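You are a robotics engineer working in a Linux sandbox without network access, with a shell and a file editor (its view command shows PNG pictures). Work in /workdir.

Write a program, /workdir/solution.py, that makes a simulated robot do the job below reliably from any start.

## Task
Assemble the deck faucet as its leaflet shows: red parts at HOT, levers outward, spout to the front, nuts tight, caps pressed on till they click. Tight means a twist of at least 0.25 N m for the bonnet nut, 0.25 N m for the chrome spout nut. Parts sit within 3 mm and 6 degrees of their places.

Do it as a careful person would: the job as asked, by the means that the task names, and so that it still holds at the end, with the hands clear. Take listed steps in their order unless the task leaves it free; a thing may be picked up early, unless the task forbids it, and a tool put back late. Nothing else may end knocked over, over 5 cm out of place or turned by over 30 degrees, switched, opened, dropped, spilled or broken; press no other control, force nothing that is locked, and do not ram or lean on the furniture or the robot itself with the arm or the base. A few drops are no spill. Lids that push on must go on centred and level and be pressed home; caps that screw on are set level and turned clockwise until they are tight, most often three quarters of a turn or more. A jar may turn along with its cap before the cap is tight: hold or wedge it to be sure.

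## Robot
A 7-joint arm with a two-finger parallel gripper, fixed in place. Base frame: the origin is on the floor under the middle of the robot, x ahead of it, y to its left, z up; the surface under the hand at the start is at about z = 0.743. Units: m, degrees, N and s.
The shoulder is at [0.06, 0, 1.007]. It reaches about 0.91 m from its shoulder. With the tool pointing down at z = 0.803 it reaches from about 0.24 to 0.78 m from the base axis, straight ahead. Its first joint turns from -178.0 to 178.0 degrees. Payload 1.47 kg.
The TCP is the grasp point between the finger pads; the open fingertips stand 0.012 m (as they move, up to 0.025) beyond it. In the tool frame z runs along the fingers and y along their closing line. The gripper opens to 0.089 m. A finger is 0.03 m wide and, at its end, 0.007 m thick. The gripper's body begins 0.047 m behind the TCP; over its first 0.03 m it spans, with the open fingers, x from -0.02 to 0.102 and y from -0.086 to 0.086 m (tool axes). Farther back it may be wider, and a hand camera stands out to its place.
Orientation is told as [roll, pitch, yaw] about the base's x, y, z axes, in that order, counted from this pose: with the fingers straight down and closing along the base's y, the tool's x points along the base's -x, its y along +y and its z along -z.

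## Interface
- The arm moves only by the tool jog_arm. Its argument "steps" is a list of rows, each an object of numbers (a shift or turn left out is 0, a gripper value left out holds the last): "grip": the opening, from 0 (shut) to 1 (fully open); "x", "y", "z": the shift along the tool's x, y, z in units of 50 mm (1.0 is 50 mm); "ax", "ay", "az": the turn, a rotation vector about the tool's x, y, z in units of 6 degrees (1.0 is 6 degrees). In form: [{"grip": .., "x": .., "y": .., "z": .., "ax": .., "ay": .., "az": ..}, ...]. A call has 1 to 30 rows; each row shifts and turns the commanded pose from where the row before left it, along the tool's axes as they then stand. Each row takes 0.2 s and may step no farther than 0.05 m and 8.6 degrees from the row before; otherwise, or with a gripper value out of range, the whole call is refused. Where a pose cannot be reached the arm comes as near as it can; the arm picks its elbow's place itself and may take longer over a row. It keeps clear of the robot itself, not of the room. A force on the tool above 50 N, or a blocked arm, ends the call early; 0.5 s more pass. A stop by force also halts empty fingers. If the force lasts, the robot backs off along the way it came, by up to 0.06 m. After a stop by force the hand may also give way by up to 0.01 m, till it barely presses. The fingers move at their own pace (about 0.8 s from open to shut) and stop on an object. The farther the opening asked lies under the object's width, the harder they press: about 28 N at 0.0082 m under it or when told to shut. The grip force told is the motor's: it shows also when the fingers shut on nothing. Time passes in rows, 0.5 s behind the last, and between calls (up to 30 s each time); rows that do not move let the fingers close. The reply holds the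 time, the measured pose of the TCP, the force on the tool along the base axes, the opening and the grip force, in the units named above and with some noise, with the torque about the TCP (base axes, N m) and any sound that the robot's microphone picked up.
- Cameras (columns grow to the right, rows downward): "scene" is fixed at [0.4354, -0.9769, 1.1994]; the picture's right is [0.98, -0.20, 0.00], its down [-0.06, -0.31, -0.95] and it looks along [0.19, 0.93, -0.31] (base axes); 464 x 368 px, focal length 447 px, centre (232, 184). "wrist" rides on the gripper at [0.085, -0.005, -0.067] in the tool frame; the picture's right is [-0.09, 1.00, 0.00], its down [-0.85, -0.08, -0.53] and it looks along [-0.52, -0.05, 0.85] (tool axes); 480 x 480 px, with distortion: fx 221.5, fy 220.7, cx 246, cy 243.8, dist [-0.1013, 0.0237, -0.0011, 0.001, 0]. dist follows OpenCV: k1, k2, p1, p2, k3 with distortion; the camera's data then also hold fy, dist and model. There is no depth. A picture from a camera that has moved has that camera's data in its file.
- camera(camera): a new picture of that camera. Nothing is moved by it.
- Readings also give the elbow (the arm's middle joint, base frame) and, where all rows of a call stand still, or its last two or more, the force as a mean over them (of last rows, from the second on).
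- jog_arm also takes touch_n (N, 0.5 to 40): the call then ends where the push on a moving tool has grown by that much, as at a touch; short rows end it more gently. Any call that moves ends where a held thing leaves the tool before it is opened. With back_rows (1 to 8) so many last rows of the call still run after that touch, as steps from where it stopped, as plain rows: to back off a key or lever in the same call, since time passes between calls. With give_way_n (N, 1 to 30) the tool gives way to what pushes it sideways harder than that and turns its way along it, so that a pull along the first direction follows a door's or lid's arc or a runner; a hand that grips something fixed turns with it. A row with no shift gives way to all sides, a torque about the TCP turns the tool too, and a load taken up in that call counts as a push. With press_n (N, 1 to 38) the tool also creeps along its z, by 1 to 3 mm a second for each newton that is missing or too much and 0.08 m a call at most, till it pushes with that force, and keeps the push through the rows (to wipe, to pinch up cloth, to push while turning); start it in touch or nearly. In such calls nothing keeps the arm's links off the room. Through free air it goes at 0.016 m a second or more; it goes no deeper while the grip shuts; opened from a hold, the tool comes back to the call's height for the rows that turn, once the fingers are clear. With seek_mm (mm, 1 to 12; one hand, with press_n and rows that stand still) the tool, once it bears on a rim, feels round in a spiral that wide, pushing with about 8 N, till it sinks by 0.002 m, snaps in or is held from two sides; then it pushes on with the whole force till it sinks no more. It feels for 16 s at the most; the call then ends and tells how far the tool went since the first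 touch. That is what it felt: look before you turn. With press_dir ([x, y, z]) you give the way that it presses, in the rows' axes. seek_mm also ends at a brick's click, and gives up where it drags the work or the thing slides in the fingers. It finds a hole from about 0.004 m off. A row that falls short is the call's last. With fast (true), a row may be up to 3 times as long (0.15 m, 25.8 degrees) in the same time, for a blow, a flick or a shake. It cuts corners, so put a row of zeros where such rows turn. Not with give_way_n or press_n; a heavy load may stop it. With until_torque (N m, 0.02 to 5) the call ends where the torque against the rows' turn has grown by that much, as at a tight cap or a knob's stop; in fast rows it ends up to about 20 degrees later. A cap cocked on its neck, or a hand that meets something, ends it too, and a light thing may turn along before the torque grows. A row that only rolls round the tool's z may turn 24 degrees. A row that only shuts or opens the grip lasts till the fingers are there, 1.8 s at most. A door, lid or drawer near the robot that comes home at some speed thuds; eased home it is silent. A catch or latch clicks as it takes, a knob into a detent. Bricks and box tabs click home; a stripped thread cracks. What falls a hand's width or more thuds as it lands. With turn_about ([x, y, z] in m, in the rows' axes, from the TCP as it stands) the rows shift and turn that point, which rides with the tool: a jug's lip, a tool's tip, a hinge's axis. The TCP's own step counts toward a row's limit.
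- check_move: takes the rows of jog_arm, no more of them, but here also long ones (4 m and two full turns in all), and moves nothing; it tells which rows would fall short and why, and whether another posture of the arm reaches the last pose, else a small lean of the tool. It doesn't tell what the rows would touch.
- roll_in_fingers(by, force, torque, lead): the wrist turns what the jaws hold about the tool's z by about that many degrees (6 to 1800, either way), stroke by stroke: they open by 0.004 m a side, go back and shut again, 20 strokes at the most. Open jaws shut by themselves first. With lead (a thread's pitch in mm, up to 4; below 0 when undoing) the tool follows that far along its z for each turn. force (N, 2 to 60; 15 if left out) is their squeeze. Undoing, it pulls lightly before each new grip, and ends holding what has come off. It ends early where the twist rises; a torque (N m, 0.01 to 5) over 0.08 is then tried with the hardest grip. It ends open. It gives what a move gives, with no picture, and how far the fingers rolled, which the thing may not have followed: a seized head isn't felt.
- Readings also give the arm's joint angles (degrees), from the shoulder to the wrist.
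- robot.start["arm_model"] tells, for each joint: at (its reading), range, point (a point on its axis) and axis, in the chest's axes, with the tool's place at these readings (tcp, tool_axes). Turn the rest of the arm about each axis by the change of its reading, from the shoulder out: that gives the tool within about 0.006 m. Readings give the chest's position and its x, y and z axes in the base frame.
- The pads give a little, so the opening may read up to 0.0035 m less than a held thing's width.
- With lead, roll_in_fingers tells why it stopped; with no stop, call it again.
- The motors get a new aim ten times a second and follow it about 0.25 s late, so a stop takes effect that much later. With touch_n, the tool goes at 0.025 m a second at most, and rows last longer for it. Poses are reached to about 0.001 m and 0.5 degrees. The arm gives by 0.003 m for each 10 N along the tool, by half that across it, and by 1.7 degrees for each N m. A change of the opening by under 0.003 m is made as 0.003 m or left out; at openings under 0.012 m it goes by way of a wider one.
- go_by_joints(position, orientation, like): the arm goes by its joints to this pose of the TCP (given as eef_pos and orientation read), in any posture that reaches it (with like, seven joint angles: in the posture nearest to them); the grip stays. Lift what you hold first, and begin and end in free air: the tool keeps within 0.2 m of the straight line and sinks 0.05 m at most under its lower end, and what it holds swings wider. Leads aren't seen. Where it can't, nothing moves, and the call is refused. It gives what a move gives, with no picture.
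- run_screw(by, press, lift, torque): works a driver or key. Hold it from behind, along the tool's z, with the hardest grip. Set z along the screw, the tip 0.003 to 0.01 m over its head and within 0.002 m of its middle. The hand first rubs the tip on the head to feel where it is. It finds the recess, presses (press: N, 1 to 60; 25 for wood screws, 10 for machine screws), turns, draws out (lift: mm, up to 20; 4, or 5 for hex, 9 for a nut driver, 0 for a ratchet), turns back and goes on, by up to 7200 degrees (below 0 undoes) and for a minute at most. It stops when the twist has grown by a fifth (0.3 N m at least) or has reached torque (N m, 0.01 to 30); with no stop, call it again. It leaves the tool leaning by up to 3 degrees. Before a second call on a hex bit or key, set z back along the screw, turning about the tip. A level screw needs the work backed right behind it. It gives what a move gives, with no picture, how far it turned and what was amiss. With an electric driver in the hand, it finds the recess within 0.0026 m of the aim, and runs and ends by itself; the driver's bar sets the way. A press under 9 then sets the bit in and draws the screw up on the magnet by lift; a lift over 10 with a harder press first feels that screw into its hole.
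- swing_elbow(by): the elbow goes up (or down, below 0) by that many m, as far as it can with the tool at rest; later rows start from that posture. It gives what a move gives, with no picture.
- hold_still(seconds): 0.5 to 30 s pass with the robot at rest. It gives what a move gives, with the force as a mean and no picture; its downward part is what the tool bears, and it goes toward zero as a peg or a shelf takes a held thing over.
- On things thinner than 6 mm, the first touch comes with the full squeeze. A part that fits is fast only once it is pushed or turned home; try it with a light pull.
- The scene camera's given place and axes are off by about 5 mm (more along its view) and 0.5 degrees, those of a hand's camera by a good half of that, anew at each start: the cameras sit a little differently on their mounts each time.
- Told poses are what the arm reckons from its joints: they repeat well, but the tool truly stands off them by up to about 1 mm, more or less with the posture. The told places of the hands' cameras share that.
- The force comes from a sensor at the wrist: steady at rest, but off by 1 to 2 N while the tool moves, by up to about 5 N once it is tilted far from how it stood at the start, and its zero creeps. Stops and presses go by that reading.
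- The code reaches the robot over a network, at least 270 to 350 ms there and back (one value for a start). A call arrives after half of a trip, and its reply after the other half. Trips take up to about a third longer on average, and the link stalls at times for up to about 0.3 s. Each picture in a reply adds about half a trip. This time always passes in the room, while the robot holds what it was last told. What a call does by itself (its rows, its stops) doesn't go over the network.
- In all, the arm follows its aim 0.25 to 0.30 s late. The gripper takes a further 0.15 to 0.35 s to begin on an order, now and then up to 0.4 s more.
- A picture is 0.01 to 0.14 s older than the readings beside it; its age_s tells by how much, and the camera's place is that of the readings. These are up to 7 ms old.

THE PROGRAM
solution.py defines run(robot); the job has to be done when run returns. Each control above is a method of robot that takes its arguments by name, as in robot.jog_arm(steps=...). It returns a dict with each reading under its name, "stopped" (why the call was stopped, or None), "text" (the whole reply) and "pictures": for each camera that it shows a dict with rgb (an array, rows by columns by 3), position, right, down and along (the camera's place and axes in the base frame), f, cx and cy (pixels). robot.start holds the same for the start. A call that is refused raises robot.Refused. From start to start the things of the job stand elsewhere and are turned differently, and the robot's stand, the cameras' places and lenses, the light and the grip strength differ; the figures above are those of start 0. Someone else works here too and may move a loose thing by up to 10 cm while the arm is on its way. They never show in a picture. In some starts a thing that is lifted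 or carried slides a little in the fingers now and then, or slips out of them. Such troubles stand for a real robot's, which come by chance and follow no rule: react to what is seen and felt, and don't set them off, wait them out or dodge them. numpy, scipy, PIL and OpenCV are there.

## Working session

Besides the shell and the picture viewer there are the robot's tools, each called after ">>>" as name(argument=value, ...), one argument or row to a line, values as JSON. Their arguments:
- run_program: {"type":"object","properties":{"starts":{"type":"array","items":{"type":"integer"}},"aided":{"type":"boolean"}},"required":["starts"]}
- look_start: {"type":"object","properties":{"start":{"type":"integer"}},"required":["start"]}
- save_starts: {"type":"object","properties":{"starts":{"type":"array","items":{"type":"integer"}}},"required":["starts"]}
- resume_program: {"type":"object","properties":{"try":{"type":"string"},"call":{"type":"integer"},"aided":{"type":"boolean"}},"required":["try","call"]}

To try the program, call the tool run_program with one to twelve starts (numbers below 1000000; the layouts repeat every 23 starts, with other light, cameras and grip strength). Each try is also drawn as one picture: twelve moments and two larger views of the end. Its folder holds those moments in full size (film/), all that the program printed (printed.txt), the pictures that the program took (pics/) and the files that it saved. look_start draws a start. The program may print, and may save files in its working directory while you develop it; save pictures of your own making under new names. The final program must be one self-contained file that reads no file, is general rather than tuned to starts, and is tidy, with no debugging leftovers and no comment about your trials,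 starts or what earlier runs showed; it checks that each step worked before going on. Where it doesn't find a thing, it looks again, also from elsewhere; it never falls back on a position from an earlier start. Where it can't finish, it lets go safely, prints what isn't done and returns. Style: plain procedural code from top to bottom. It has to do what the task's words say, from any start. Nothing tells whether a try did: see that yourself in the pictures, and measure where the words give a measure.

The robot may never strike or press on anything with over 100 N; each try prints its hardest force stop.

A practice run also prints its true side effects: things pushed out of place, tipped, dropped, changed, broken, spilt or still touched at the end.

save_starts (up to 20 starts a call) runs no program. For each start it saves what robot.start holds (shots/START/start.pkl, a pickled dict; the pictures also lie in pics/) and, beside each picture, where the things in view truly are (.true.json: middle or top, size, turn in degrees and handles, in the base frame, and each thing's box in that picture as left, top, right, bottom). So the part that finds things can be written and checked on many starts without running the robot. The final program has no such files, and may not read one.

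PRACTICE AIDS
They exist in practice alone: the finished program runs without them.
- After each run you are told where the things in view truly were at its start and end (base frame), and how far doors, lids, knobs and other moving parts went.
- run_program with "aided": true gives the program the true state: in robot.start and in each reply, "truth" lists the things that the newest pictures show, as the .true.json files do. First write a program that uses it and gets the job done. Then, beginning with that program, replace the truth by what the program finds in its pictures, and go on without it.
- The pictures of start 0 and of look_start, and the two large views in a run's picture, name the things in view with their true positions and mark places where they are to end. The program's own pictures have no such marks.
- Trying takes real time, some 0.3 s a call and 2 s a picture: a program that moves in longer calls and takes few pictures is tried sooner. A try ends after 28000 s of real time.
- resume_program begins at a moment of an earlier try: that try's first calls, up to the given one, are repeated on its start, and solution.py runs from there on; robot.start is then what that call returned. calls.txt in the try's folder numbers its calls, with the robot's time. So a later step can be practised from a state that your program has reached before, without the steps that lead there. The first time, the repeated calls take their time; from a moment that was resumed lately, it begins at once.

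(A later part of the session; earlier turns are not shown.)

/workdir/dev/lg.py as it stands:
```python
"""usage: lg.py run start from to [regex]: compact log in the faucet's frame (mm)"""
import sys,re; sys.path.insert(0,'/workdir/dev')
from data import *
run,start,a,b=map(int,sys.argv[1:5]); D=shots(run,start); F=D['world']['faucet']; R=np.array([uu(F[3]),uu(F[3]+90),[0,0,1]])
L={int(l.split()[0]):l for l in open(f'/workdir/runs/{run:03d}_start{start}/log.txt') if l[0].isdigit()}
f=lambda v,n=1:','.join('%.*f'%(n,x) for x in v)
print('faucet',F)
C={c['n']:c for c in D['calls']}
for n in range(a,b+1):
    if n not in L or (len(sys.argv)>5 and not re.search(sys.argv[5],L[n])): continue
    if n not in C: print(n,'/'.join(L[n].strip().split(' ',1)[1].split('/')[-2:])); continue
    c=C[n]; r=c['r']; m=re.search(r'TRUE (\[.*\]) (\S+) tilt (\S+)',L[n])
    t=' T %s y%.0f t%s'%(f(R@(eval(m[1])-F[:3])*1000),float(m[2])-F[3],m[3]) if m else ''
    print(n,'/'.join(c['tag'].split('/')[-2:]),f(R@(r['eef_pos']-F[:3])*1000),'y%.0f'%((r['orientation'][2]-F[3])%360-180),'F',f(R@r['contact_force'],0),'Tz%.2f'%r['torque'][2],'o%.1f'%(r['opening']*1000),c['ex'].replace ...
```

```bash
cd /workdir && cat src/a_head.py src/b_move.py
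```

```text
"""Assemble the deck faucet with the hand camera and the sense of touch.

Places are in m and angles in degrees. The shapes of things are in mm at size 1;
the size of the set is measured on the faucet.
"""
from types import SimpleNamespace

import cv2
import numpy as np
from scipy.spatial.transform import Rotation

MM = 0.001
UP = np.array([0.0, 0.0, 1.0])
FULL_OPENING = 0.0887
STILL = {"x": 0.0}
READING_ZERO = np.diag([-1.0, 1.0, -1.0])
TABLE_ROUGHLY = 0.743

# The faucet's frame: x to its back, y to HOT, z up from the deck that it is mounted on.
DECK_HEIGHT = 0.06
DECK = (-45, 45, -150, 150, 0, -16, 0)
DECK_FEET = [(-42, 42, y - 22, y + 22, 0, -60, -16) for y in (-127, 0, 127)]
CRADLE_PLACE, CRADLE_HEIGHT = (-0.12, 0.0, -DECK_HEIGHT), 12.0
CRADLE = [(-21, 21, -90, 93, 0, 0, CRADLE_HEIGHT + 2), (0, 0, 70, 70, 10, 0, 37)]   # the spout's board and peg
CRADLED_HUB = (0, 57, CRADLE_HEIGHT)
SITES = {"HOT": 101.0, "COLD": -101.0, "the post": 0.0}
LABEL_TOP, SOCKET_TOP, STEM_TOP, POST_TOP = 14.3, 32.4, 73.6, 96.0

# Each kind of part: material, the width that is gripped, the fingertips' height over its foot,
# and the corners of its section as radius and height.
SHAPES = {
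    "seat": ("black", 20.0, 8.5, [(4.7, 0), (10, 0), (10, 16), (4.7, 16)]),
    "cartridge": ("brass", 9.0, 33.0, [(0, 0), (10, 0), (10, 15.5), (13, 15.5), (13, 20), (8.7, 20), (8.7, 31),
                                       (3, 31), (3, 53.4), (0, 53.4)]),
    "bonnet nut": ("brass", 39.7, 3.0, [(15.3, 0), (19.6, 0), (19.6, 14.9), (9.4, 14.9), (9.4, 11.5), (15.3, 11.5)]),
    "cover": ("chrome", 48.6, 10.0, [(20.8, 0), (24.7, 0), (22.9, 29.8), (9.7, 31.6), (9.7, 28.5), (20, 27)]),
    "lever": ("chrome", 26.6, 3.0, [(0, 0), (13.3, 0), (13.3, 16), (0, 16)]),
    "button": (None, 21.9, 2.5, [(3.6, 0), (11, 0), (10.7, 11), (0, 12.6), (0, 8), (3.6, 8)]),
    "ring": ("white", 35.8, 1.8, [(11, 0), (17.9, 0), (17.9, 7.9), (11, 7.9)]),
    "spout": ("chrome", 16.0, 10.0, [(11.2, 0), (17.9, 0), (17.9, 33), (11.2, 33)]),
    "spout nut": ("chrome", 35.8, 2.5, [(9.1, 0), (17.2, 0), (17.2, 12), (9.1, 12)]),
    "cap": ("black", 26.7, 2.0, [(10, 0), (13.4, 0), (13.2, 11.5), (0, 15.9), (0, 11), (10, 10)]),
}
# What is not round: x from and to, half width at these, z from and to, rise along x, and whether it is solid.
BARS = {
    "cartridge": [(-4.5, 4.5, 4.5, 4.5, 31, 46.8, 0, True)],
    "lever": [(12, 65, 5, 7, 0, 10, 0, True), (-4.8, 4.8, 4.8, 4.8, 0, 16, 0, False)],
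    "spout": [(16, 145, 7.5, 7.5, 15, 23, 19, True)],
}
COLLAR = (20, 31)   # the coloured stretch of a cartridge
LUGS = 6.0   # how far a cartridge stays out while its lugs miss their slots
# How a part can lie when it has toppled: tilt and roll.
TOPPLED = {"seat": [(0, 90)], "cartridge": [(0, 106)], "lever": [(-6, 90), (-6, -90), (-5, 180)], "spout": [(-2, 0)]}
TOPPLED.update({kind: [(0, 90), (0, 180)] for kind in ("bonnet nut", "cover", "button", "cap")})
# A toppled part is gripped along its x, at its middle unless told here: the point and the width.
TOPPLED_GRIPS = {"cartridge": ((0, 0, 16), 26.0), "lever": ((26, 0, 6), 78.9)}
# Logarithms of brightness, redness and yellowness, against the leaflet's paper.
TONES = {"black": (-0.85, -0.03, -0.08), "brass": (-0.38, 0.13, 0.53), "chrome": (-0.33, -0.02, -0.04),
         "white": (0.19, -0.02, -0.02), "red button": (-0.64, 0.79, 0.44), "blue button": (-0.47, -0.4, -0.67),
         "red cartridge": (-0.72, 0.7, 0.42), "blue cartridge": (-0.68, -0.38, -0.7)}
TONE_WEIGHTS = (0.4, 1.2, 1.0)
SPOUT_GRIP = 40.0   # from the hub along the tube, near the centre of mass
# How far the hand leans and stands aside. A part that needs an odd grasp is first moved to a better place.
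PLAIN_GRASP = [(0, 0)]
ODD_GRASPS = [(lean, aside * MM) for lean in (0, 5) for aside in (-4, 4, -8, 8, -11, 11)]
ODD_GRASPS += [(lean, 0) for lean in (*range(10, 66, 5), -10, -20)]
SWING = (64, -37)   # the leans between which the hand can swing close over the table

# The leaflet's steps: part, site, and the height of the part's foot when it has been set on.
STEPS = [
    ("seat", "HOT", 4.0), ("seat", "COLD", 4.0),
    ("red cartridge", "HOT", 19.5), ("blue cartridge", "COLD", 19.5),
    ("bonnet nut", "HOT", 32.7), ("bonnet nut", "COLD", 32.7),
    ("cover", "HOT", 16.0), ("cover", "COLD", 16.0),
    ("lever", "HOT", 49.3), ("lever", "COLD", 49.3),
    ("red button", "HOT", 66.8), ("blue button", "COLD", 66.8),
    ("ring", "the post", 24.0), ("spout", "the post", 32.0), ("ring", "the post", 65.3),
    ("spout nut", "the post", 84.0), ("cap", "the post", 87.0),
]
THREADS = {"bonnet nut": (1.4, 5.0), "spout nut": (1.55, 11.0)}   # pitch and travel
TIGHT = 0.38   # N m
HOME = 4.2 * MM   # a part that catches on its way stays more than this too high

arm = SimpleNamespace()     # the robot, its last reply, its poses and what it holds
world = SimpleNamespace()   # what has been found out about the camera, the table and the things


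class Failed(Exception):
    """Something did not work, and may be tried again."""


class Stuck(Exception):
    """The job cannot be finished."""


# ---------------------------------------------------------------- geometry
# A pose of the tool is x, y, z, yaw and lean. A placing of a thing is x, y, z, yaw, tilt, roll and size.

def heading(angle):
    angle = np.radians(angle)
    return np.stack([np.cos(angle), np.sin(angle), 0 * angle], -1)


def bearing(vector):
    return np.degrees(np.arctan2(vector[1], vector[0]))


def wrap(angle, period=360):
    return (angle + period / 2) % period - period / 2


def apart(one, other):
    return np.linalg.norm(one[..., :2] - other[..., :2], axis=-1)


def azimuth(point):
    return bearing(point[:2] - arm.shoulder[:2])


def polar(angle, distance, z):
    return np.r_[(arm.shoulder + distance * heading(angle))[:2], z]


def frame(yaw, tilt=0.0, roll=0.0):
    """Rows: the axes of a thing whose x points to yaw and rises by tilt, and that is rolled about it."""
    (c, s, _), (cr, sr, _) = heading(tilt), heading(roll)
    side, top = heading(yaw + 90), c * UP - s * heading(yaw)
    return np.array([c * heading(yaw) + s * UP, cr * side + sr * top, cr * top - sr * side])


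def tool_axes(pose):
    """Columns: the tool's axes. The camera is on the side of yaw, and the fingers lean out to that side."""
    return frame(pose[3], pose[4]).T * [1, -1, -1]


def make_pose(place, yaw, lean=0.0):
    """Yaw is counted from straight outward, the middle of the last joint's range."""
    return np.r_[place[:3], azimuth(place) + wrap(yaw - azimuth(place)), lean]


def raised(pose, height):
    return np.r_[pose[:2], pose[2] + height, pose[3:]]


def placed(points, placing):
    return placing[:3] + np.asarray(points) @ frame(*placing[3:6]) * placing[6] * MM


def unplaced(points, placing):
    return (points - placing[:3]) @ frame(*placing[3:6]).T / (placing[6] * MM)


def sized(millimetres):
    return millimetres * MM * world.faucet[6]


def fingertip(opening):
    """How far the fingertips stand beyond the TCP."""
    return np.sqrt(0.055 ** 2 - (opening / 2 - 0.009) ** 2) - 0.0299


def grid(centre, half, step):
    """A level square of points; its rows run along x."""
    ticks = np.arange(-round(half / step), round(half / step) + 1) * step
    return centre[:3] + np.stack(np.meshgrid(ticks, ticks, [0.0], indexing="ij"), -1)[:, :, 0]


# ---------------------------------------------------------------- reach and clearance
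# A solid is a placing and a block: x from, x to, y from, y to, rounding around that, z from, z to.

def new_part(name, placing=None):
    kind = name.removeprefix("red ").removeprefix("blue ")
    material, width, grip_height, section = SHAPES[kind]
    radius, height = np.max(section, axis=0)
    grip = SPOUT_GRIP * (kind == "spout"), 0, grip_height
    toppled = placing is not None and placing[5] != 0
    if toppled:
        grip, width = TOPPLED_GRIPS.get(kind, ((0, 0, height / 2), width))
    return SimpleNamespace(name=name, kind=kind, material=material, section=section, bars=BARS.get(kind, []),
                           radius=radius, height=height, grip=grip, width=width, toppled=toppled,
                           placing=placing, origin=placing)


def blocks_of(part):
    discs = [(0, 0, 0, 0, radius, 0, z) for radius, z in part.section
             if sum(other[0] >= radius and other[1] >= z for other in part.section) == 1]
    more = {"cartridge": [(0, 0, 0, 0, 6, 0, 47)], "lever": [(0, 59, 0, 0, 7, 0, 10)],
            "spout": [(0, 45, 0, 0, 8, 12, 34), (60, 140, 0, 0, 8, 4, 47)]}
    return discs + more.get(part.kind, [])


def solids_of(parts):
    return [(part.placing, block) for part in parts for block in blocks_of(part)]


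def solids_but(part=None):
    return world.fixed + world.cradle + solids_of(other for other in world.loose if other is not part)


def distances(points, solids):
    """From each point to the nearest of the solids."""
    least = np.full(points.shape[:-1], np.inf)
    for placing, (x0, x1, y0, y1, rounding, z0, z1) in solids:
        x, y, z = np.moveaxis(unplaced(points, placing), -1, 0)
        beside = np.hypot(x - x.clip(x0, x1), y - y.clip(y0, y1)) - rounding
        least = np.minimum(least, np.hypot(beside.clip(0), z - z.clip(z0, z1)) * placing[6] * MM)
    return least


def room_over(points, solids):
    """From the upright through each point of the table to the nearest of the solids."""
    heights = world.table + np.array([5, 25, 60, 100, 140]) * MM
    return distances(points[..., None, :3] * [1, 1, 0] + heights[:, None] * UP, solids).min(-1)


def wrist_of(pose):
    along = tool_axes(pose)[:, 2]
    behind = pose[:3] - 0.247 * along
    across = behind - arm.shoulder - (behind - arm.shoulder) @ along * along
    return behind - 0.076 * across / np.linalg.norm(across)


def spare_reach(pose):
    return 0.6488 - np.linalg.norm(wrist_of(pose) - arm.shoulder)


def hand_balls(opening):
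    """Balls that fill the hand: x, y, z in the tool's axes, and radius."""
    finger = [(x, 3.5, z, 4) for x in (-11.5, -4, 4, 11.5) for z in (-3.5, -14, -26)]
    finger += [(0, 7, -16, 8), (0, 7, -27, 8), (-7, 10, -40, 8), (7, 10, -40, 8)]
    finger += [(0, 7, -52, 15), (0, 21, -52, 10), (0, 31, -61, 10), (0, 40, -70, 10)]
    body = [(0, y, -66, 23) for y in (-31, -10, 10, 31)] + [(0, y, -95, 30) for y in (-24, 0, 24)]
    body += [(0, y, z, 38) for y in (-16, 16) for z in (-128, -160)] + [(0, 0, z, 46) for z in (-200, -235, -270)]
    body += [(-44, -7, -95, 18), (-44, 7, -95, 18), (92, -5, -78, 21), (70, -5, -95, 9), (52, -5, -108, 9)]
    finger = np.array(finger) * MM + [0, opening / 2, fingertip(opening), 0]
    return np.concatenate([finger, finger * [1, -1, 1, 1], np.array(body) * MM])


def link_balls(pose):
    """Balls that fill the cranked forearm, with the elbow up."""
    wrist = wrist_of(pose)
    length = np.linalg.norm(wrist - arm.shoulder)
    ahead = (wrist - arm.shoulder) / length
    side = heading(azimuth(wrist) + 90)
    along = min((length ** 2 + 0.2977 ** 2 - 0.3512 ** 2) / (2 * length), 0.2977)
    elbow = arm.shoulder + along * ahead + np.sqrt(0.2977 ** 2 - along ** 2) * np.cross(ahead, side)
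    crank = (elbow + wrist) / 2 + 0.1 * np.cross(wrist - elbow, side)
    centres = np.vstack([np.linspace(elbow, crank, 5), np.linspace(crank, wrist, 5),
                         wrist + 0.045 * side, wrist - 0.045 * side])
    return np.c_[centres, np.full(len(centres), 0.049)]


def load_balls(pose):
    points = [(x, 0, z0 + rounding / 2, sized(rounding)) for x0, x1, _, _, rounding, z0, _ in blocks_of(arm.held)
              for x in range(x0, x1 + 1, 20)]
    return np.c_[placed(np.array(points)[:, :3], held_placing(pose)), np.array(points)[:, 3]]


def clearances(poses, opening, solids, loaded=False):
    hand, balls = hand_balls(opening), []
    for pose in poses:
        groups = [np.c_[pose[:3] + hand[:, :3] @ tool_axes(pose).T, hand[:, 3]], link_balls(pose)]
        balls.append(np.vstack(groups + ([load_balls(pose)] if loaded else [])))
    balls = np.array(balls)
    return (distances(balls[..., :3], solids) - balls[..., 3]).min(1)


def held_placing(pose):
    return np.r_[pose[:3] + arm.hold[:3] @ frame(pose[3]), pose[3] + arm.hold[3], arm.hold[4:]]


def holding_pose(foot, yaw, lean=0.0):
    """The pose with this yaw that brings the held part's foot to a place."""
    return make_pose(foot[:3] - arm.hold[:3] @ frame(yaw), yaw, lean)


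def within_reach(pose, spare=0.012):
    while spare_reach(pose) < spare and apart(pose, arm.shoulder) > 0.3:
        pose = np.r_[pose[:3] - 0.003 * heading(azimuth(pose)), pose[3:]]
    return pose


def leg(start, end):
    """Poses one row apart on a way that swings round the robot."""
    first, last = (np.r_[azimuth(pose), apart(pose, arm.shoulder), pose[2:]] for pose in (start, end))
    stride = 0.025 if arm.held else 0.042
    count = int(max(np.linalg.norm(end[:3] - start[:3]) / stride, np.linalg.norm(end[3:] - start[3:]) / 8)) + 1
    return [within_reach(np.r_[polar(*row[:3]), row[3:]], 0.004) for row in np.linspace(first, last, count + 1)[1:]]


# ---------------------------------------------------------------- moving

def note(reply):
    arm.reply = reply
    arm.at = np.array(reply["eef_pos"])
    arm.axes = Rotation.from_euler("xyz", reply["orientation"], degrees=True).as_matrix() @ READING_ZERO
    arm.opening = reply["opening"]
    arm.clicked |= "snap" in reply["text"]
    return reply


def trust_reading(share=1.0):
    """Rows count from the commanded pose, which is not told: draw its estimate to the measured one."""
    arm.aim = arm.aim + share * (arm.at - arm.aim)
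    turn = Rotation.from_matrix(arm.aim_axes.T @ arm.axes).as_rotvec()
    arm.aim_axes = arm.aim_axes @ Rotation.from_rotvec(share * turn).as_matrix()


def rows_to(pose, step=0.048, turn_step=8.4):
    shift = pose[:3] - arm.aim
    turn = Rotation.from_matrix(arm.aim_axes.T @ tool_axes(pose)).as_rotvec()
    count = int(max(np.linalg.norm(shift) / step, np.degrees(np.linalg.norm(turn)) / turn_step)) + 1
    rows = []
    for _ in range(count):
        values = np.r_[shift @ arm.aim_axes / 0.05, np.degrees(turn) / 6] / count
        rows.append(dict(zip(("x", "y", "z", "ax", "ay", "az"), values.tolist())))
        arm.aim_axes = arm.aim_axes @ Rotation.from_rotvec(turn / count).as_matrix()
    arm.aim, arm.pose = pose[:3].copy(), pose.copy()
    return rows


def grip_row(opening):
    return {"grip": float(np.clip(opening / FULL_OPENING, 0, 1))}


def jog(rows, **options):
    """Run the rows and tell why they were stopped, if they were."""
    for first in range(0, len(rows), 30):
        stopped = note(arm.robot.jog_arm(steps=rows[first:first + 30], **options))["stopped"]
        if stopped:
            break
    if stopped or np.linalg.norm(arm.at - arm.aim) > 1.5 * MM:
        trust_reading()
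        yaw = bearing(arm.axes[:, 1]) + 90
        arm.pose = make_pose(arm.at, yaw, np.degrees(np.arctan2(arm.axes[2, 0], -arm.axes[2, 2])))
    else:
        trust_reading(0.25)
    if arm.held and ("left the tool" in str(stopped) or arm.opening < 0.5 * sized(arm.held.width)):
        part, arm.held = arm.held, None
        part.placing = held_placing(arm.pose)
        world.upset.add(part.name)
        raise Failed(f"the {part.name} slipped out of the fingers")
    return stopped


def move(pose):
    """A short straight move through free air."""
    if jog(rows_to(pose) + [STILL]):
        raise Failed(f"a move was stopped: {arm.reply['stopped']}")


def feel_towards(pose, step=2 * MM):
    return jog(rows_to(pose, step) + [STILL], touch_n=3.5)


def set_grip(opening):
    jog([grip_row(opening), STILL])


def travel(goal, opening=None, slack=0.02):
    """Up, across and down. What is held is carried no higher than it has to be."""
    level = max((min if arm.held else max)(arm.pose[2], goal[2]), world.table + 0.1 * (not arm.held))
    if arm.held:
        level = max(level, world.table + 0.02 + arm.pose[2] - extremes(arm.held, held_placing(arm.pose))[:, 2].min())
    start, end = (raised(pose, level - pose[2]) for pose in (arm.pose, goal))
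    across = [start] + leg(start, end)
    lifts = np.zeros(len(across))
    for _ in range(25):
        poses = [within_reach(raised(pose, lift), 0.004) for pose, lift in zip(across, lifts)]
        blocked = clearances(poses, max(arm.opening, opening or 0), solids_but(), arm.held) < 0.018
        if not blocked.any():
            break
        lifts += 0.012 * blocked
        lifts = np.minimum(np.maximum.accumulate(lifts), np.maximum.accumulate(lifts[::-1])[::-1])
    poses = [within_reach(raised(pose, lifts[max(k - 1, 0):k + 2].max()), 0.004) for k, pose in enumerate(across)]
    up, across, down = ([row for pose in stretch for row in rows_to(pose)] + [STILL]
                        for stretch in (leg(arm.pose, poses[0]), poses[1:], leg(poses[-1], goal)))
    if opening is not None:
        across[0].update(grip_row(opening))
    if jog(up + across + down):
        raise Failed(f"a move was stopped: {arm.reply['stopped']}")
    if np.linalg.norm(arm.at - goal[:3]) > slack:
        raise Failed("the arm did not get where it was sent")


def straighten(pose):
    """Go to a pose by the joints, ending with the elbow up and the wrist untwisted."""
    angles = Rotation.from_matrix(tool_axes(pose) @ READING_ZERO).as_euler("xyz", degrees=True)
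    posture = [float(azimuth(pose)), -10, 0, 90, 0, 80, 0]
    note(arm.robot.go_by_joints(position=pose[:3].tolist(), orientation=angles.tolist(), like=posture))
    trust_reading()
    move(pose)


def lookout(angle, distance=0.58, lean=12, turn=0):
    return make_pose(polar(angle, distance, world.table + 0.36), angle + turn, lean)


def untwist(limit):
    """The elbow and the wrist wander in the course of many moves: bring them back, high over the table."""
    joints = arm.reply["joint angles"]
    if max(abs(joints[2]), abs(joints[4])) > limit or joints[5] < 0:
        travel(lookout(azimuth(arm.pose), 0.5, arm.pose[4]), slack=0.1)
        straighten(lookout(azimuth(arm.pose), 0.5, 0))
```

```bash
cd /workdir && cat src/f_parts.py src/z_dev.py
```

```text
# ---------------------------------------------------------------- how the parts look

def matter(part, points):
    """For points in the part's own frame: which are well inside it, and which are in it or its hollows."""
    section = np.zeros((260, 130), np.uint8)
    cv2.fillPoly(section, [np.int32(np.round(np.add(part.section, (0, 5)) * 4))], 1)
    section = cv2.erode(section, np.ones((5, 5)))
    x, y, z = np.moveaxis(points, -1, 0)
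    cells = np.int32(z * 4 + 20.5).clip(0, 259), np.int32(np.hypot(x, y) * 4 + 0.5).clip(0, 129)
    solid, hull = section[cells] > 0, np.maximum.accumulate(section[:, ::-1], axis=1)[:, ::-1][cells] > 0
    for x0, x1, half0, half1, z0, z1, rise, filled in part.bars:
        share, skin = (x - x0) / (x1 - x0), 0.5 if filled else -0.5
        depth = np.min([x - x0, x1 - x, half0 + share * (half1 - half0) - np.abs(y),
                        z - share * rise - z0, z1 + share * rise - z], axis=0)
        solid[depth > skin] = filled
    return solid, hull


def creases(part):
    edges = [circle(radius, z) for radius, z in part.section if radius]
    for x0, x1, half0, half1, z0, z1, rise, _ in part.bars:
        corners = np.array([(x0, -half0, 0), (x1, -half1, rise), (x1, half1, rise), (x0, half0, 0)])
        edges += [polygon(corners + z * UP) for z in (z0, z1)]
        edges += [line(corner + z0 * UP, corner + z1 * UP) for corner in corners]
    return np.concatenate(edges)


def extremes(part, placing):
    return placed(np.vstack([creases(part)[:, 0], part.height * UP]), placing)


def outline_of(part, placing, view):
    """The creases and flanks of a part that it does not hide itself."""
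    camera, edges = unplaced(eye(view), placing), [creases(part)]
    for (r0, z0), (r1, z1) in zip(part.section, part.section[1:]):
        if z1 - z0 > abs(r1 - r0) and r0 < np.hypot(*camera[:2]):
            spread = np.degrees(np.arccos(r0 / np.hypot(*camera[:2])))
            edges += [line(r0 * side + z0 * UP, r1 * side + z1 * UP)
                      for side in heading(bearing(camera) + np.array([-spread, spread]))]
    edges = np.concatenate(edges)
    rays = (camera - edges[:, :1]) / np.linalg.norm(camera)
    edges = edges[~matter(part, edges[:, :1] + rays * np.arange(1, 55, 0.7)[:, None])[0].any(1)]
    edges = edges[np.argsort(np.linalg.norm(edges[:, 0] - camera, axis=1))]
    return edges[np.unique(project(view, placed(edges[:, 0], placing)) // 3, axis=0, return_index=True)[1]]


def middle_of(part):
    return placed(((np.max([bar[1] for bar in part.bars] + [part.radius]) - part.radius) / 2, 0, part.height / 2),
                  part.placing)


def resting(name, tilt, roll):
    """A part that lies so with its middle over the table's origin. A level spout lies on its cradle."""
    part = new_part(name, np.array([0, 0, 0, 0, tilt, roll, world.faucet[6]]))
    ground = world.table + sized(CRADLE_HEIGHT) * (name == "spout" and tilt == 0)
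    part.placing[:3] = np.r_[-middle_of(part)[:2], ground - extremes(part, part.placing)[:, 2].min()]
    return part


def render(part, placing, points, camera):
    """How the part stands out from the table where the camera looks through the points."""
    heights = np.arange(extremes(part, placing)[:, 2].max() + 4 * MM, world.table, -MM)
    rays = (points - camera)[..., None, :]
    steps = unplaced(camera + rays * ((heights - camera[2]) / rays[..., 2])[..., None], placing)
    solid, hull = matter(part, steps)
    hits = np.take_along_axis(steps, solid.argmax(-1)[..., None, None], axis=2)[:, :, 0]
    tones = np.full(hits.shape, TONES[part.material or part.name])
    if part.kind == "cartridge":
        tones[(hits[..., 2] > COLLAR[0]) & (hits[..., 2] < COLLAR[1])] = TONES[part.name]
    shown = solid.any(-1)
    if part.material == "chrome":   # its walls mirror the table
        shown &= ~matter(part, hits + 2.5 * frame(*placing[3:6])[:, 2])[0]
    tones = (tones + world.paper - world.wood) * shown[..., None]
    if part.kind != "spout":   # the deeper and narrower a hollow, the darker it is
        depths = (hull & (solid.cumsum(-1) == 0)).sum(-1)
        bore = np.sqrt((depths > 3).sum() / np.pi + 1) * apart(points[0, 0], points[0, 1]) / MM
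        tones[..., 0] -= 0.55 * (depths / bore - 0.5).clip(0, 3)
    return tones * TONE_WEIGHTS


def against_table(view):
    """The view with the table's tones taken off, and without the known things."""
    view = without(view, world.fixed + solids_of(world.loose))
    tones = view.tones - world.wood
    woody = np.exp(-(np.linalg.norm(tones[..., 1:], axis=-1) / 0.07) ** 2) * view.free
    tones = tones - blur(tones * woody[..., None], 25) / (blur(woody, 25)[..., None] + 0.003)
    view.tones = np.float32(np.dstack([tones * TONE_WEIGHTS, view.free]))
    return view


def sightings(views, centre, half, step, cameras, guesses):
    """Compare the table round a centre with parts that lie as guessed: name, tilt and roll."""
    found, pictures, rim = [], {}, round(0.1 / step)
    for guess in guesses:
        part = resting(*guess)
        placing, corners = part.placing, extremes(part, part.placing)
        level = 0.007 * round(min(corners[:, 2].max() - world.table, 0.04 if part.kind == "spout" else 0.028) / 0.007)
        points = grid(np.r_[centre[:2], world.table + level], half + rim * step, step)
        if level not in pictures:
            pictures[level] = top_view(views, points)
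            deck_shade = np.interp(room_over(points, world.fixed[1:2]), (0.005, 0.028), (0.2, 0))
            pictures[level][..., 0] += deck_shade * pictures[level][..., 3]
        reach = min(round((apart(corners, middle_of(part)).max() + 0.012) / step), rim - 1)
        patch = grid(points[0, 0] * UP, reach * step, step)
        turns = 2 * reach if placing[5] % 180 or part.kind in ("lever", "spout") else 1
        eyes = np.array(cameras) + world.table * UP - (turns > 1) * np.mean(cameras, 0) * [1, 1, 0]
        pattern = np.mean([render(part, placing, patch, camera) for camera in eyes], 0)
        window = slice(rim - reach, reach - rim)
        likeness, gain, yaws = compare(pictures[level][window, window], blur(pattern, 0.8), turns)
        for cell in peaks(likeness, 0.45, 7)[:60]:
            foot = points[rim:, rim:][cell] * [1, 1, 0] + placing[:3] @ frame(float(yaws[cell]))
            found.append(new_part(part.name, np.r_[foot, yaws[cell], placing[4:]]))
            found[-1].likeness, found[-1].gain = likeness[cell], gain[cell]
    return found


def compare(picture, pattern, turns):
    """For each cell: how like the pattern the picture is (1 at best), how much of it that explains, at which yaw."""
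    support = np.float32(cv2.dilate(np.uint8(np.linalg.norm(pattern, axis=-1) > 0.04),
                                    cv2.getStructuringElement(cv2.MORPH_ELLIPSE, (7, 7))))
    tones, seen = picture[..., :3].copy(), 0.25 + 0.75 * picture[..., 3]
    power, best = (tones ** 2).sum(-1), np.zeros((3, 1, 1), np.float32)
    for yaw in np.arange(turns) * 360 / turns:
        turn = cv2.getRotationMatrix2D((len(pattern) // 2,) * 2, yaw, 1)
        turned, area = (cv2.warpAffine(image, turn, support.shape) for image in (pattern, support))
        shared, there, own = (cv2.matchTemplate(image, weights, cv2.TM_CCORR)
                              for image, weights in ((tones, turned), (power, area), (seen, (turned ** 2).sum(-1))))
        likeness = 2 * shared / (there + own)
        best = np.where(likeness > best[0], [likeness, 2 * shared - own, np.full_like(own, yaw)], best)
    return best


# ---------------------------------------------------------------- finding the parts

def missing():
    names = [name for name, _, _ in STEPS[world.done:]]
    return [name for name in dict.fromkeys(names)
            if sum(part.name == name for part in world.loose) < names.count(name)]


def forget(part):
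    world.loose = [other for other in world.loose if other is not part]


def postures(names):
    return [(name, *posture) for name in dict.fromkeys(names)
            for posture in [(0, 0)] + TOPPLED.get(new_part(name).kind, []) * (name in world.upset)]


def from_under_deck(part):
    """The shift that takes a part out from under the rim of the deck."""
    axes = frame(world.faucet[3])[:2]
    place = axes @ (placed(part.grip, part.placing) - world.faucet[:3])
    gaps = np.abs(place) - np.array([DECK[1], DECK[3]]) * MM
    return axes[gaps.argmax()] * np.sign(place[gaps.argmax()]) * max(sized(part.radius) + 0.008 - gaps.max(), 0)


def look_down_on(part):
    """A view from above, from as low as there is room, with the hand turned as it would take the part."""
    grasp = plan_grasp(part, PLAIN_GRASP, solids_but(part), 0.004)
    slant = np.zeros(3) if grasp else 0.55 * from_under_deck(part) / max(np.linalg.norm(from_under_deck(part)), 0.02)
    yaw, lean, _ = grasp or (azimuth(part.placing), 15 - 40 * slant @ heading(azimuth(part.placing)), 0)
    target = placed((part.grip[0] / 2, 0, part.height / 2), part.placing)
    for height in np.arange(0.16, 0.42, 0.02):
        pose = within_reach(camera_pose_over(target + height * (UP + slant), yaw, lean))
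        if pose[2] > world.table + 0.1 and clearances([pose], opening_for(part), solids_but())[0] > 0.012:
            break
    return look_from(pose, opening_for(part))


def fit_part(part, views, freedoms, windows):
    outlines = [outline_of(part, part.placing, view) for view in views]
    placing, sharpness = fit_outline(views, outlines, part.placing, np.diag(freedoms), windows)
    return placing, sharpness, (sharpness - 0.25) * sum(map(len, outlines))


def spun(part, angle, shift=0):
    """The same part, turned about the upright through its middle and shifted along its x."""
    other = new_part(part.name, part.placing + [0, 0, 0, angle, 0, 0, 0])
    other.placing[:3] += middle_of(part) - middle_of(other) + shift * heading(other.placing[3])
    return other


def fit_sighting(part, view):
    starts = [part]
    if part.placing[5] == 90 and not part.bars:   # on its side, its tones hardly tell which way it points
        starts = [spun(part, angle, shift * MM) for angle in range(0, 360, 15) for shift in (-3, 0, 3)]
    fits = [fit_part(start, [view], (0.003, 0.003, 0, 5, 0, 0, 0), (4, 3, 2, 1.5, 1)) for start in starts]
    if part.kind == "cartridge" and not part.toppled:   # find how its square stem is turned
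        fits = [fit_part(spun(new_part(part.name, fits[0][0]), angle), [view],
                         (0.001, 0.001, 0, 10, 0, 0, 0), (2, 1.5, 1, 1)) for angle in range(0, 90, 15)]
    part.placing, part.sharpness, part.evidence = max(fits, key=lambda result: result[1])
    part.view = view


def cradled_spout():
    cradle = world.cradle[0][0]
    return new_part("spout", np.r_[placed(CRADLED_HUB, cradle), cradle[3] - 90, cradle[4:]])


def convincing(part):
    """Whether tones and edges bear a sighting out. Many things are black, and parts are seldom moved."""
    bar = 1.05 + 0.08 * part.toppled + 0.22 * (part.material == "black") + 0.15 * (part.name not in missing())
    cradled = part.kind == "spout" and apart(part.placing, cradled_spout().placing) < 0.025
    return part.sharpness > 0.28 and (cradled or part.sharpness + part.likeness > bar + doubt(part))


def inspect(guess):
    """Look at a part, or at what may be one, from near. What truly lies there takes its place in the list."""
    view = without(look_down_on(guess), world.fixed)
    forget(guess)
    centre = np.r_[middle_of(guess)[:2], world.table]
    found = sightings([against_table(view)], centre, 0.024, 0.002,
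                      [eye(view) - centre], postures(name for name, _, _ in STEPS[world.done:]))
    found = [part for part in found if part.name in missing() or part.likeness > 0.7]
    most = max([part.gain for part in found] + [1e-6])
    for part in found:
        fit_sighting(part, view)
        part.merit = part.likeness + (part.sharpness + max(part.gain, 0) / most) / 2 + 0.1 * (part.name in missing())
    best = max(found, key=lambda part: part.merit, default=None)
    DEBUG(guess, found)
    if best is None or not convincing(best):
        return None
    if best.kind != "lever":
        best = max((part for part in found if part.name == best.name and part.likeness > best.likeness - 0.06),
                   key=lambda part: part.evidence)
    if best.name not in missing():   # it has been moved here
        forget(min((part for part in world.loose if part.name == best.name),
                   key=lambda part: apart(part.placing, best.placing)))
    world.loose.append(best)
    return best


def map_table(views):
    points = grid(np.r_[world.faucet[:2], world.table], 0.8, 0.004)
    tones = top_view([against_table(view) for view in views], points)
    unseen = ~top_view(views, points).any(-1)
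    world.clutter = np.float32(unseen | (np.linalg.norm(tones[..., 1:3], axis=-1) > 0.13))
    world.clutter_corner = points[0, 0]


def clutter_at(points, spread):
    """The share of what lay round the points that was neither table top nor a known thing."""
    return sample(blur(world.clutter, spread / 0.004), (points[:, :3] - world.clutter_corner)[:, 1::-1] / 0.004)


def doubt(part):
    """A true part has the table all round it."""
    points = grid(middle_of(part), 0.14, 0.007).reshape(-1, 3)
    around = np.abs(distances(points, solids_of([part])) - 0.04) < 0.012
    return max(clutter_at(points[around], 0.004).mean() - 0.1, 0)


def search(views):
    """Inspect what looks like a missing part in these views, the likeliest first."""
    cameras = [0.42 * UP] + [0.42 * UP + 0.17 * heading(angle) for angle in range(0, 360, 90)]
    guesses = sightings([against_table(view) for view in views],
                        world.faucet, 0.6, 0.0025, cameras, postures(missing()))
    guesses = [guess for guess in guesses if 0.25 < apart(guess.placing, arm.shoulder) < 0.9]
    middles = np.array([middle_of(guess) for guess in guesses] + [world.faucet[:3]])
    for guess, there in zip(guesses, clutter_at(middles, 0.006) * world.stocked):
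        guess.likeness -= doubt(guess) + 0.5 * there + 0.5 * max(apart(guess.placing, world.faucet) - 0.5, 0)
    in_vain = []
    for guess in sorted(guesses, key=lambda guess: -guess.likeness):
        known = room_over(middle_of(guess), solids_of(world.loose + in_vain)) < 0.006
        if guess.name in missing() and not known:
            if guess.likeness < 0.5 or len(in_vain) > 10:
                break
            if inspect(guess) is None:
                in_vain.append(guess)


def find_missing():
    """Look over the table again, from other places each time, till all parts are known."""
    for shift, lean in ((0, 12), (10, 25), (-7, 0)):
        if not missing():
            return
        angles = azimuth(world.faucet) + shift + np.arange(-44, 45, 22)
        search([look_from(lookout(angle, 0.58, lean), FULL_OPENING) for angle in angles]
               + [look_from(lookout(angle, 0.4, 0)) for angle in angles[::-2]])
        world.upset.update(missing())
        for y in (-85, -42, 42, 85):
            if missing():
                under_deck = world.faucet[:3] + np.array([DECK[0], y, -DECK_HEIGHT / MM]) @ frame(world.faucet[3]) * MM
                inspect(new_part(missing()[0], np.r_[under_deck, world.faucet[3:]]))
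    if missing():
        raise Stuck(f"the {missing()[0]} was not found")


def confirm(part):
    """With the hand over the part, see that it is still there and how high it lies."""
    view = without(look(), world.fixed)
    if sample(view.free, project(view, extremes(part, part.placing))).mean() < 0.4:
        return
    if fit_part(part, [view], (0.001, 0.001, 0.002, 2, 0, 0, 0), (4, 3, 2, 1))[1] < 0.18:
        raise Failed(f"the {part.name} is no longer where it was")
    part.placing = fit_part(part, [part.view, view], (0.002, 0.002, 0.003 * (part.kind == "spout"), 3, 0, 0, 0),
                            (3, 2, 1.5, 1))[0]


import pickle,sys,time,traceback
np.set_printoptions(precision=4,suppress=True,linewidth=200)
KN={'rubber valve seat':'seat','red valve cartridge':'red cartridge','blue valve cartridge':'blue cartridge','bonnet nut':'bonnet nut','chrome valve cover':'cover','faucet lever':'lever','red index button':'red button','blue index button':'blue button','white bearing ring':'ring','swing spout':'spout','chrome spout nut':'spout nut','black dome cap':'cap'}
def tplacing(t):
    k=KN[t['name']]; c=np.r_[t['centre'][:2],t['centre'][2]-t['size'][2]/2]; y=t['yaw']
    if abs(c[2]-world.table)<0.0025: c[2]=world.table
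    if k=='lever': c=c-sized(26.2)*heading(y)
    if k=='spout': y=y-90; c=c-sized(65.3)*heading(y)
    return np.r_[c,y,0,0,world.faucet[6]]
class H:
    shots=[]; calls=[]; alltruth=[]; truth=[]; n=0; part=None
    def __init__(s,r):
        s.r=r; s.start=r.start; s.Refused=r.Refused; H.log=open('log.txt','w')
        if 'wrist' not in s.start['pictures']: s.start=dict(s.start,pictures=r.camera(camera='wrist')['pictures']); H.n=1
    def __getattr__(s,name):
        def call(quiet=False,**kw):
            st=[]; f=sys._getframe(1); part=None
            while f and f.f_code.co_name not in ('run','_run'):
                st.append(f.f_code.co_name); part=part or f.f_locals.get('part') if f.f_code.co_name[0]!='<' else part; f=f.f_back
            st='/'.join(n for n in st[::-1] if n not in ('jog','look','persist') and n[0]!='<')
            r=getattr(s.r,name)(**kw); H.n+=1; H.truth=r.get('truth') or []
            pn=part and part.placing is not None and (part.name,part.placing.copy())
            if name=='camera':
                H.alltruth+=H.truth
                if not quiet:
                    H.shots.append(dict(n=H.n,tag=st,pic=r['pictures'][kw['camera']],p=arm.at,R=arm.axes,opening=arm.opening,pose=arm.pose.copy(),truth=H.truth,part=pn,hold=arm.hold.copy() if arm.held else None))
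                    print(H.n,st,'picture',len(H.shots)-1,file=H.log,flush=True)
                return r
            ex=[l for l in r['text'].split('\n') if l.split(':')[0] not in ('clock','eef_pos','orientation','contact_force','torque','opening','grip_force','joint angles','elbow','chest position','chest axes',"joints allow a turn about the tool's z of",'mean force','stops so far')]
            ex=' | '.join(e.split('; the commanded')[0].replace('the force on the tool changed by as much as was asked','touch') for e in ex)
            T=[t for t in H.truth if part and KN.get(t['name'])==part.name]; t=T and min(T,key=lambda t:np.linalg.norm(np.subtract(t['centre'],r['eef_pos'])))
            H.calls.append(dict(n=H.n,tag=st,name=name,kw={k:v for k,v in kw.items() if k!='steps'},r={k:v for k,v in r.items() if k not in('pictures','text')},ex=ex,part=pn,goal=getattr(arm,'pose',None)))
            print(H.n,r['clock'],st,pn and pn[0],r['eef_pos'],r['orientation'],'F',r['contact_force'],'Tz',r['torque'][2],'o',r['opening'],ex,('TRUE %s %s tilt %s'%(t['centre'],t['yaw'],t['tilt'])) if t else '',file=H.log,flush=True)
            return r
        return call
def DEBUG(guess,found):
    print('  guess',guess.name,'%.2f'%getattr(guess,'likeness',0),guess.placing[:2].round(3),'->',' | '.join('%s r%d m%.2f l%.2f q%.2f e%d %s'%(p.name,p.placing[5],p.merit,p.likeness,p.sharpness,p.evidence,((p.placing-guess.placing)[:2]*1000).round()) for p in sorted(found,key=lambda p:-p.merit)[:2]),file=H.log,flush=True)
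def DEBUG2(*a): print('  dbg',*a,file=H.log,flush=True)
_fp=fit_part
def fit_part(part,views,fr,w):
    r=_fp(part,views,fr,w)
    if (fr[2] or len(views)>1) and hasattr(H,'log'): print('  confirm',part.name,len(views),'q%.2f'%r[1],((r[0]-part.placing)[:3]*1000).round(1),file=H.log,flush=True)
    return r
_print=print
def print(*a,**k):
    if 'file' not in k and hasattr(H,'log'): _print('  !!',*a,file=H.log,flush=True); a=(H.n,str(a[0]).replace('Trying again: ','')[:70])+tuple(str(x)[:30] for x in a[1:])
    _print(*a,**k)
_run=run
def run(robot):
    try:
        _run(H(robot))
        if H.alltruth and hasattr(world,'faucet'):
            H.end=robot.camera(camera='scene').get('truth',[])+robot.camera(camera='wrist').get('truth',[]); world.end=H.end
    finally: pickle.dump(dict(shots=H.shots,calls=H.calls,world={k:v for k,v in vars(world).items() if k!='bare'},arm=dict(shoulder=arm.shoulder,camera=arm.camera)),open('shots.pkl','wb'))
```

```bash
cd /workdir && cat dev/data.py && cat runs/042_start52/printed.txt | head -20 && python3 dev/lg.py 42 52 0 60 | cut -c1-220 | head -50
```

```text
import glob,pickle,numpy as np,cv2,sys,time
np.set_printoptions(precision=4,suppress=True,linewidth=220)
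def shots(run,start): return pickle.load(open(f'/workdir/runs/{run:03d}_start{start}/shots.pkl','rb'))
def starts(run): return sorted(int(p.split('start')[-1]) for p in glob.glob(f'/workdir/runs/{run:03d}_start*'))
def save(ims,cols=4,name='tmp/s.png',k=1):
    ims=[np.clip(i,0,255).astype(np.uint8) for i in ims]; ims=[np.dstack([i]*3) if i.ndim==2 else i for i in ims]
    if k!=1: ims=[cv2.resize(i,None,fx=k,fy=k,interpolation=cv2.INTER_AREA if k<1 else cv2.INTER_CUBIC) for i in ims]
    H=max(i.shape[0] for i in ims);W=max(i.shape[1] for i in ims)
    ims=[np.pad(i,((0,H-i.shape[0]),(0,W-i.shape[1]),(0,0))) for i in ims]
    while len(ims)%cols: ims.append(ims[0]*0)
    cv2.imwrite('/workdir/'+name,np.vstack([np.hstack(ims[i:i+cols]) for i in range(0,len(ims),cols)])[...,::-1])
def label(im,t,at=(3,14),c=(0,255,0),k=0.5):
    im=np.ascontiguousarray(np.clip(im,0,255).astype(np.uint8)); cv2.putText(im,str(t),at,0,k,c,1,cv2.LINE_AA); return im
KN={'rubber valve seat':'seat','red valve cartridge':'red cartridge','blue valve cartridge':'blue cartridge','bonnet nut':'bonnet nut','chrome valve cover':'cover','faucet lever':'lever','red index button':'red button','blue index button':'blue button','white bearing ring':'ring','swing spout':'spout','chrome spout nut':'spout nut','black dome cap':'cap'}
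def uu(a): return np.array([np.cos(np.radians(a)),np.sin(np.radians(a)),0])
def tpart(t):
    k=KN[t['name']]; c=np.r_[t['centre'][:2],t['foot_top_z'][0]]; y=t['yaw']
    if k=='lever': c=c-(t['size'][0]-t['size'][1])/2*uu(y)
    if k=='spout': y=y-90; c=c-(t['size'][1]-t['size'][0])/2*uu(y)
    return dict(kind=k,at=c,yaw=y,tilt=t['tilt'],size=t['size'])
def tparts(S):
    T={}
    for k in S:
        for t in k['truth'] or []:
            if t['name'] in KN: T[(t['name'],tuple(np.round(t['centre'],2)))]=tpart(t)
    return sorted(T.values(),key=lambda t:list(KN.values()).index(t['kind']))
57 the hand cannot get at the ring.
84 the hand cannot get at the ring.
111 the hand cannot get at the ring.
138 the hand cannot get at the ring.
165 the hand cannot get at the ring.
192 the hand cannot get at the ring.
219 the hand cannot get at the ring.
219 Stopped: it failed too often. Not done: seat at HOT, seat at COLD, red
faucet [ 0.6663  0.0724  0.7932 12.5458  0.      0.      1.0123]
2 take_stock/back_off -66.3,64.5,170.3 y0 F -0,0,0 Tz-0.01 o48.1 
3 look_from/travel -233.4,-381.5,300.7 y-50 F -0,0,0 Tz0.01 o88.7 
4 find_missing/look_from picture 0
5 look_from/travel -95.6,-208.8,300.1 y-28 F -0,0,0 Tz0.00 o88.7 
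6 find_missing/look_from picture 1
7 look_from/travel -31.4,3.3,299.9 y-6 F -0,0,0 Tz0.00 o88.7 
8 find_missing/look_from picture 2
9 look_from/travel -51.6,223.4,299.5 y16 F -0,0,0 Tz-0.01 o88.7 
10 find_missing/look_from picture 3
11 look_from/travel -153.2,420.5,298.8 y38 F -0,0,0 Tz-0.01 o88.7 
12 find_missing/look_from picture 4
13 look_from/travel -292.8,307.9,300.2 y39 F -0,-0,0 Tz-0.01 o88.7 
14 find_missing/look_from picture 5
15 look_from/travel -207.9,20.8,299.5 y-5 F -0,0,0 Tz0.00 o88.7 
16 find_missing/look_from picture 6
17 look_from/travel -349.4,-244.0,300.1 y-50 F -0,0,0 Tz0.00 o88.7 
18 find_missing/look_from picture 7
19 look_from/travel -119.7,335.4,61.0 y-13 F -0,0,0 Tz0.00 o29.2  T -32.2,312.1,-33.2 y-74 t0
20 look_down_on/look_from picture 8
21 look_from/travel -174.0,377.9,42.6 y-4 F -0,-0,0 Tz-0.01 o39.2  T -58.2,366.0,-52.2 y-7 t0
22 look_down_on/look_from picture 9
23 look_from/travel -189.6,-108.2,57.9 y-25 F -0,0,0 Tz0.00 o48.4  T -110.7,-151.0,-56.2 y-73 t0
24 look_down_on/look_from picture 10
25 look_from/travel -190.1,193.1,42.2 y20 F -0,-0,0 Tz0.01 o32.4  T -105.1,219.7,-52.2 y-96 t0
26 look_down_on/look_from picture 11
27 look_from/travel -19.7,-102.9,81.4 y-30 F -0,0,0 Tz0.00 o39.2 
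28 look_down_on/look_from picture 12
29 look_from/travel -177.0,-214.4,42.4 y-35 F -0,0,0 Tz0.00 o32.4  T -106.4,-269.7,-52.2 y-77 t0
30 look_down_on/look_from picture 13
31 look_from/travel -275.8,196.8,60.1 y20 F -0,0,0 Tz-0.01 o35.3  T -192.5,222.7,-54.2 y-130 t0
32 look_down_on/look_from picture 14
33 look_from/travel -296.4,-115.6,59.9 y-30 F -0,0,0 Tz0.00 o35.3  T -223.2,-163.8,-54.2 y-105 t0
34 look_down_on/look_from picture 15
35 look_from/travel -65.8,-357.0,41.5 y-38 F -0,0,0 Tz-0.01 o39.2  T 10.9,-414.7,-52.2 y-23 t0
36 look_down_on/look_from picture 16
37 look_from/travel -31.1,285.8,59.5 y20 F -0,0,0 Tz0.00 o48.4  T 55.8,311.9,-54.2 y-82 t0
38 look_down_on/look_from picture 17
39 look_from/travel 93.8,-244.3,48.9 y-24 F -0,0,0 Tz-0.01 o61.2  T 155.6,-275.8,-44.2 y-97 t0
40 look_down_on/look_from picture 18
41 look_from/travel -22.7,142.7,69.5 y35 F -0,0,0 Tz-0.01 o61.2  T 52.2,189.8,-44.2 y-75 t0
42 look_down_on/look_from picture 19
43 look_from/travel -77.1,-244.0,41.4 y-30 F -0,-0,0 Tz0.00 o52.4  T -0.2,-294.4,-52.2 y-104 t0
44 look_down_on/look_from picture 20
45 look_from/travel -121.2,-41.8,62.5 y92 F -0,-0,0 Tz-0.01 o36.4  T -119.8,1.7,-24.2 y0 t0
46 look_down_on/look_from picture 21
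47 look_from/travel -109.7,213.1,41.0 y15 F -0,0,0 Tz-0.01 o52.4  T -21.2,232.8,-52.2 y-100 t0
48 look_down_on/look_from picture 22
49 look_from/travel -98.6,-205.1,61.1 y-13 F -0,-0,0 Tz-0.01 o29.5  T -11.6,-230.4,-33.2 y-121 t0
50 look_down_on/look_from picture 23
```

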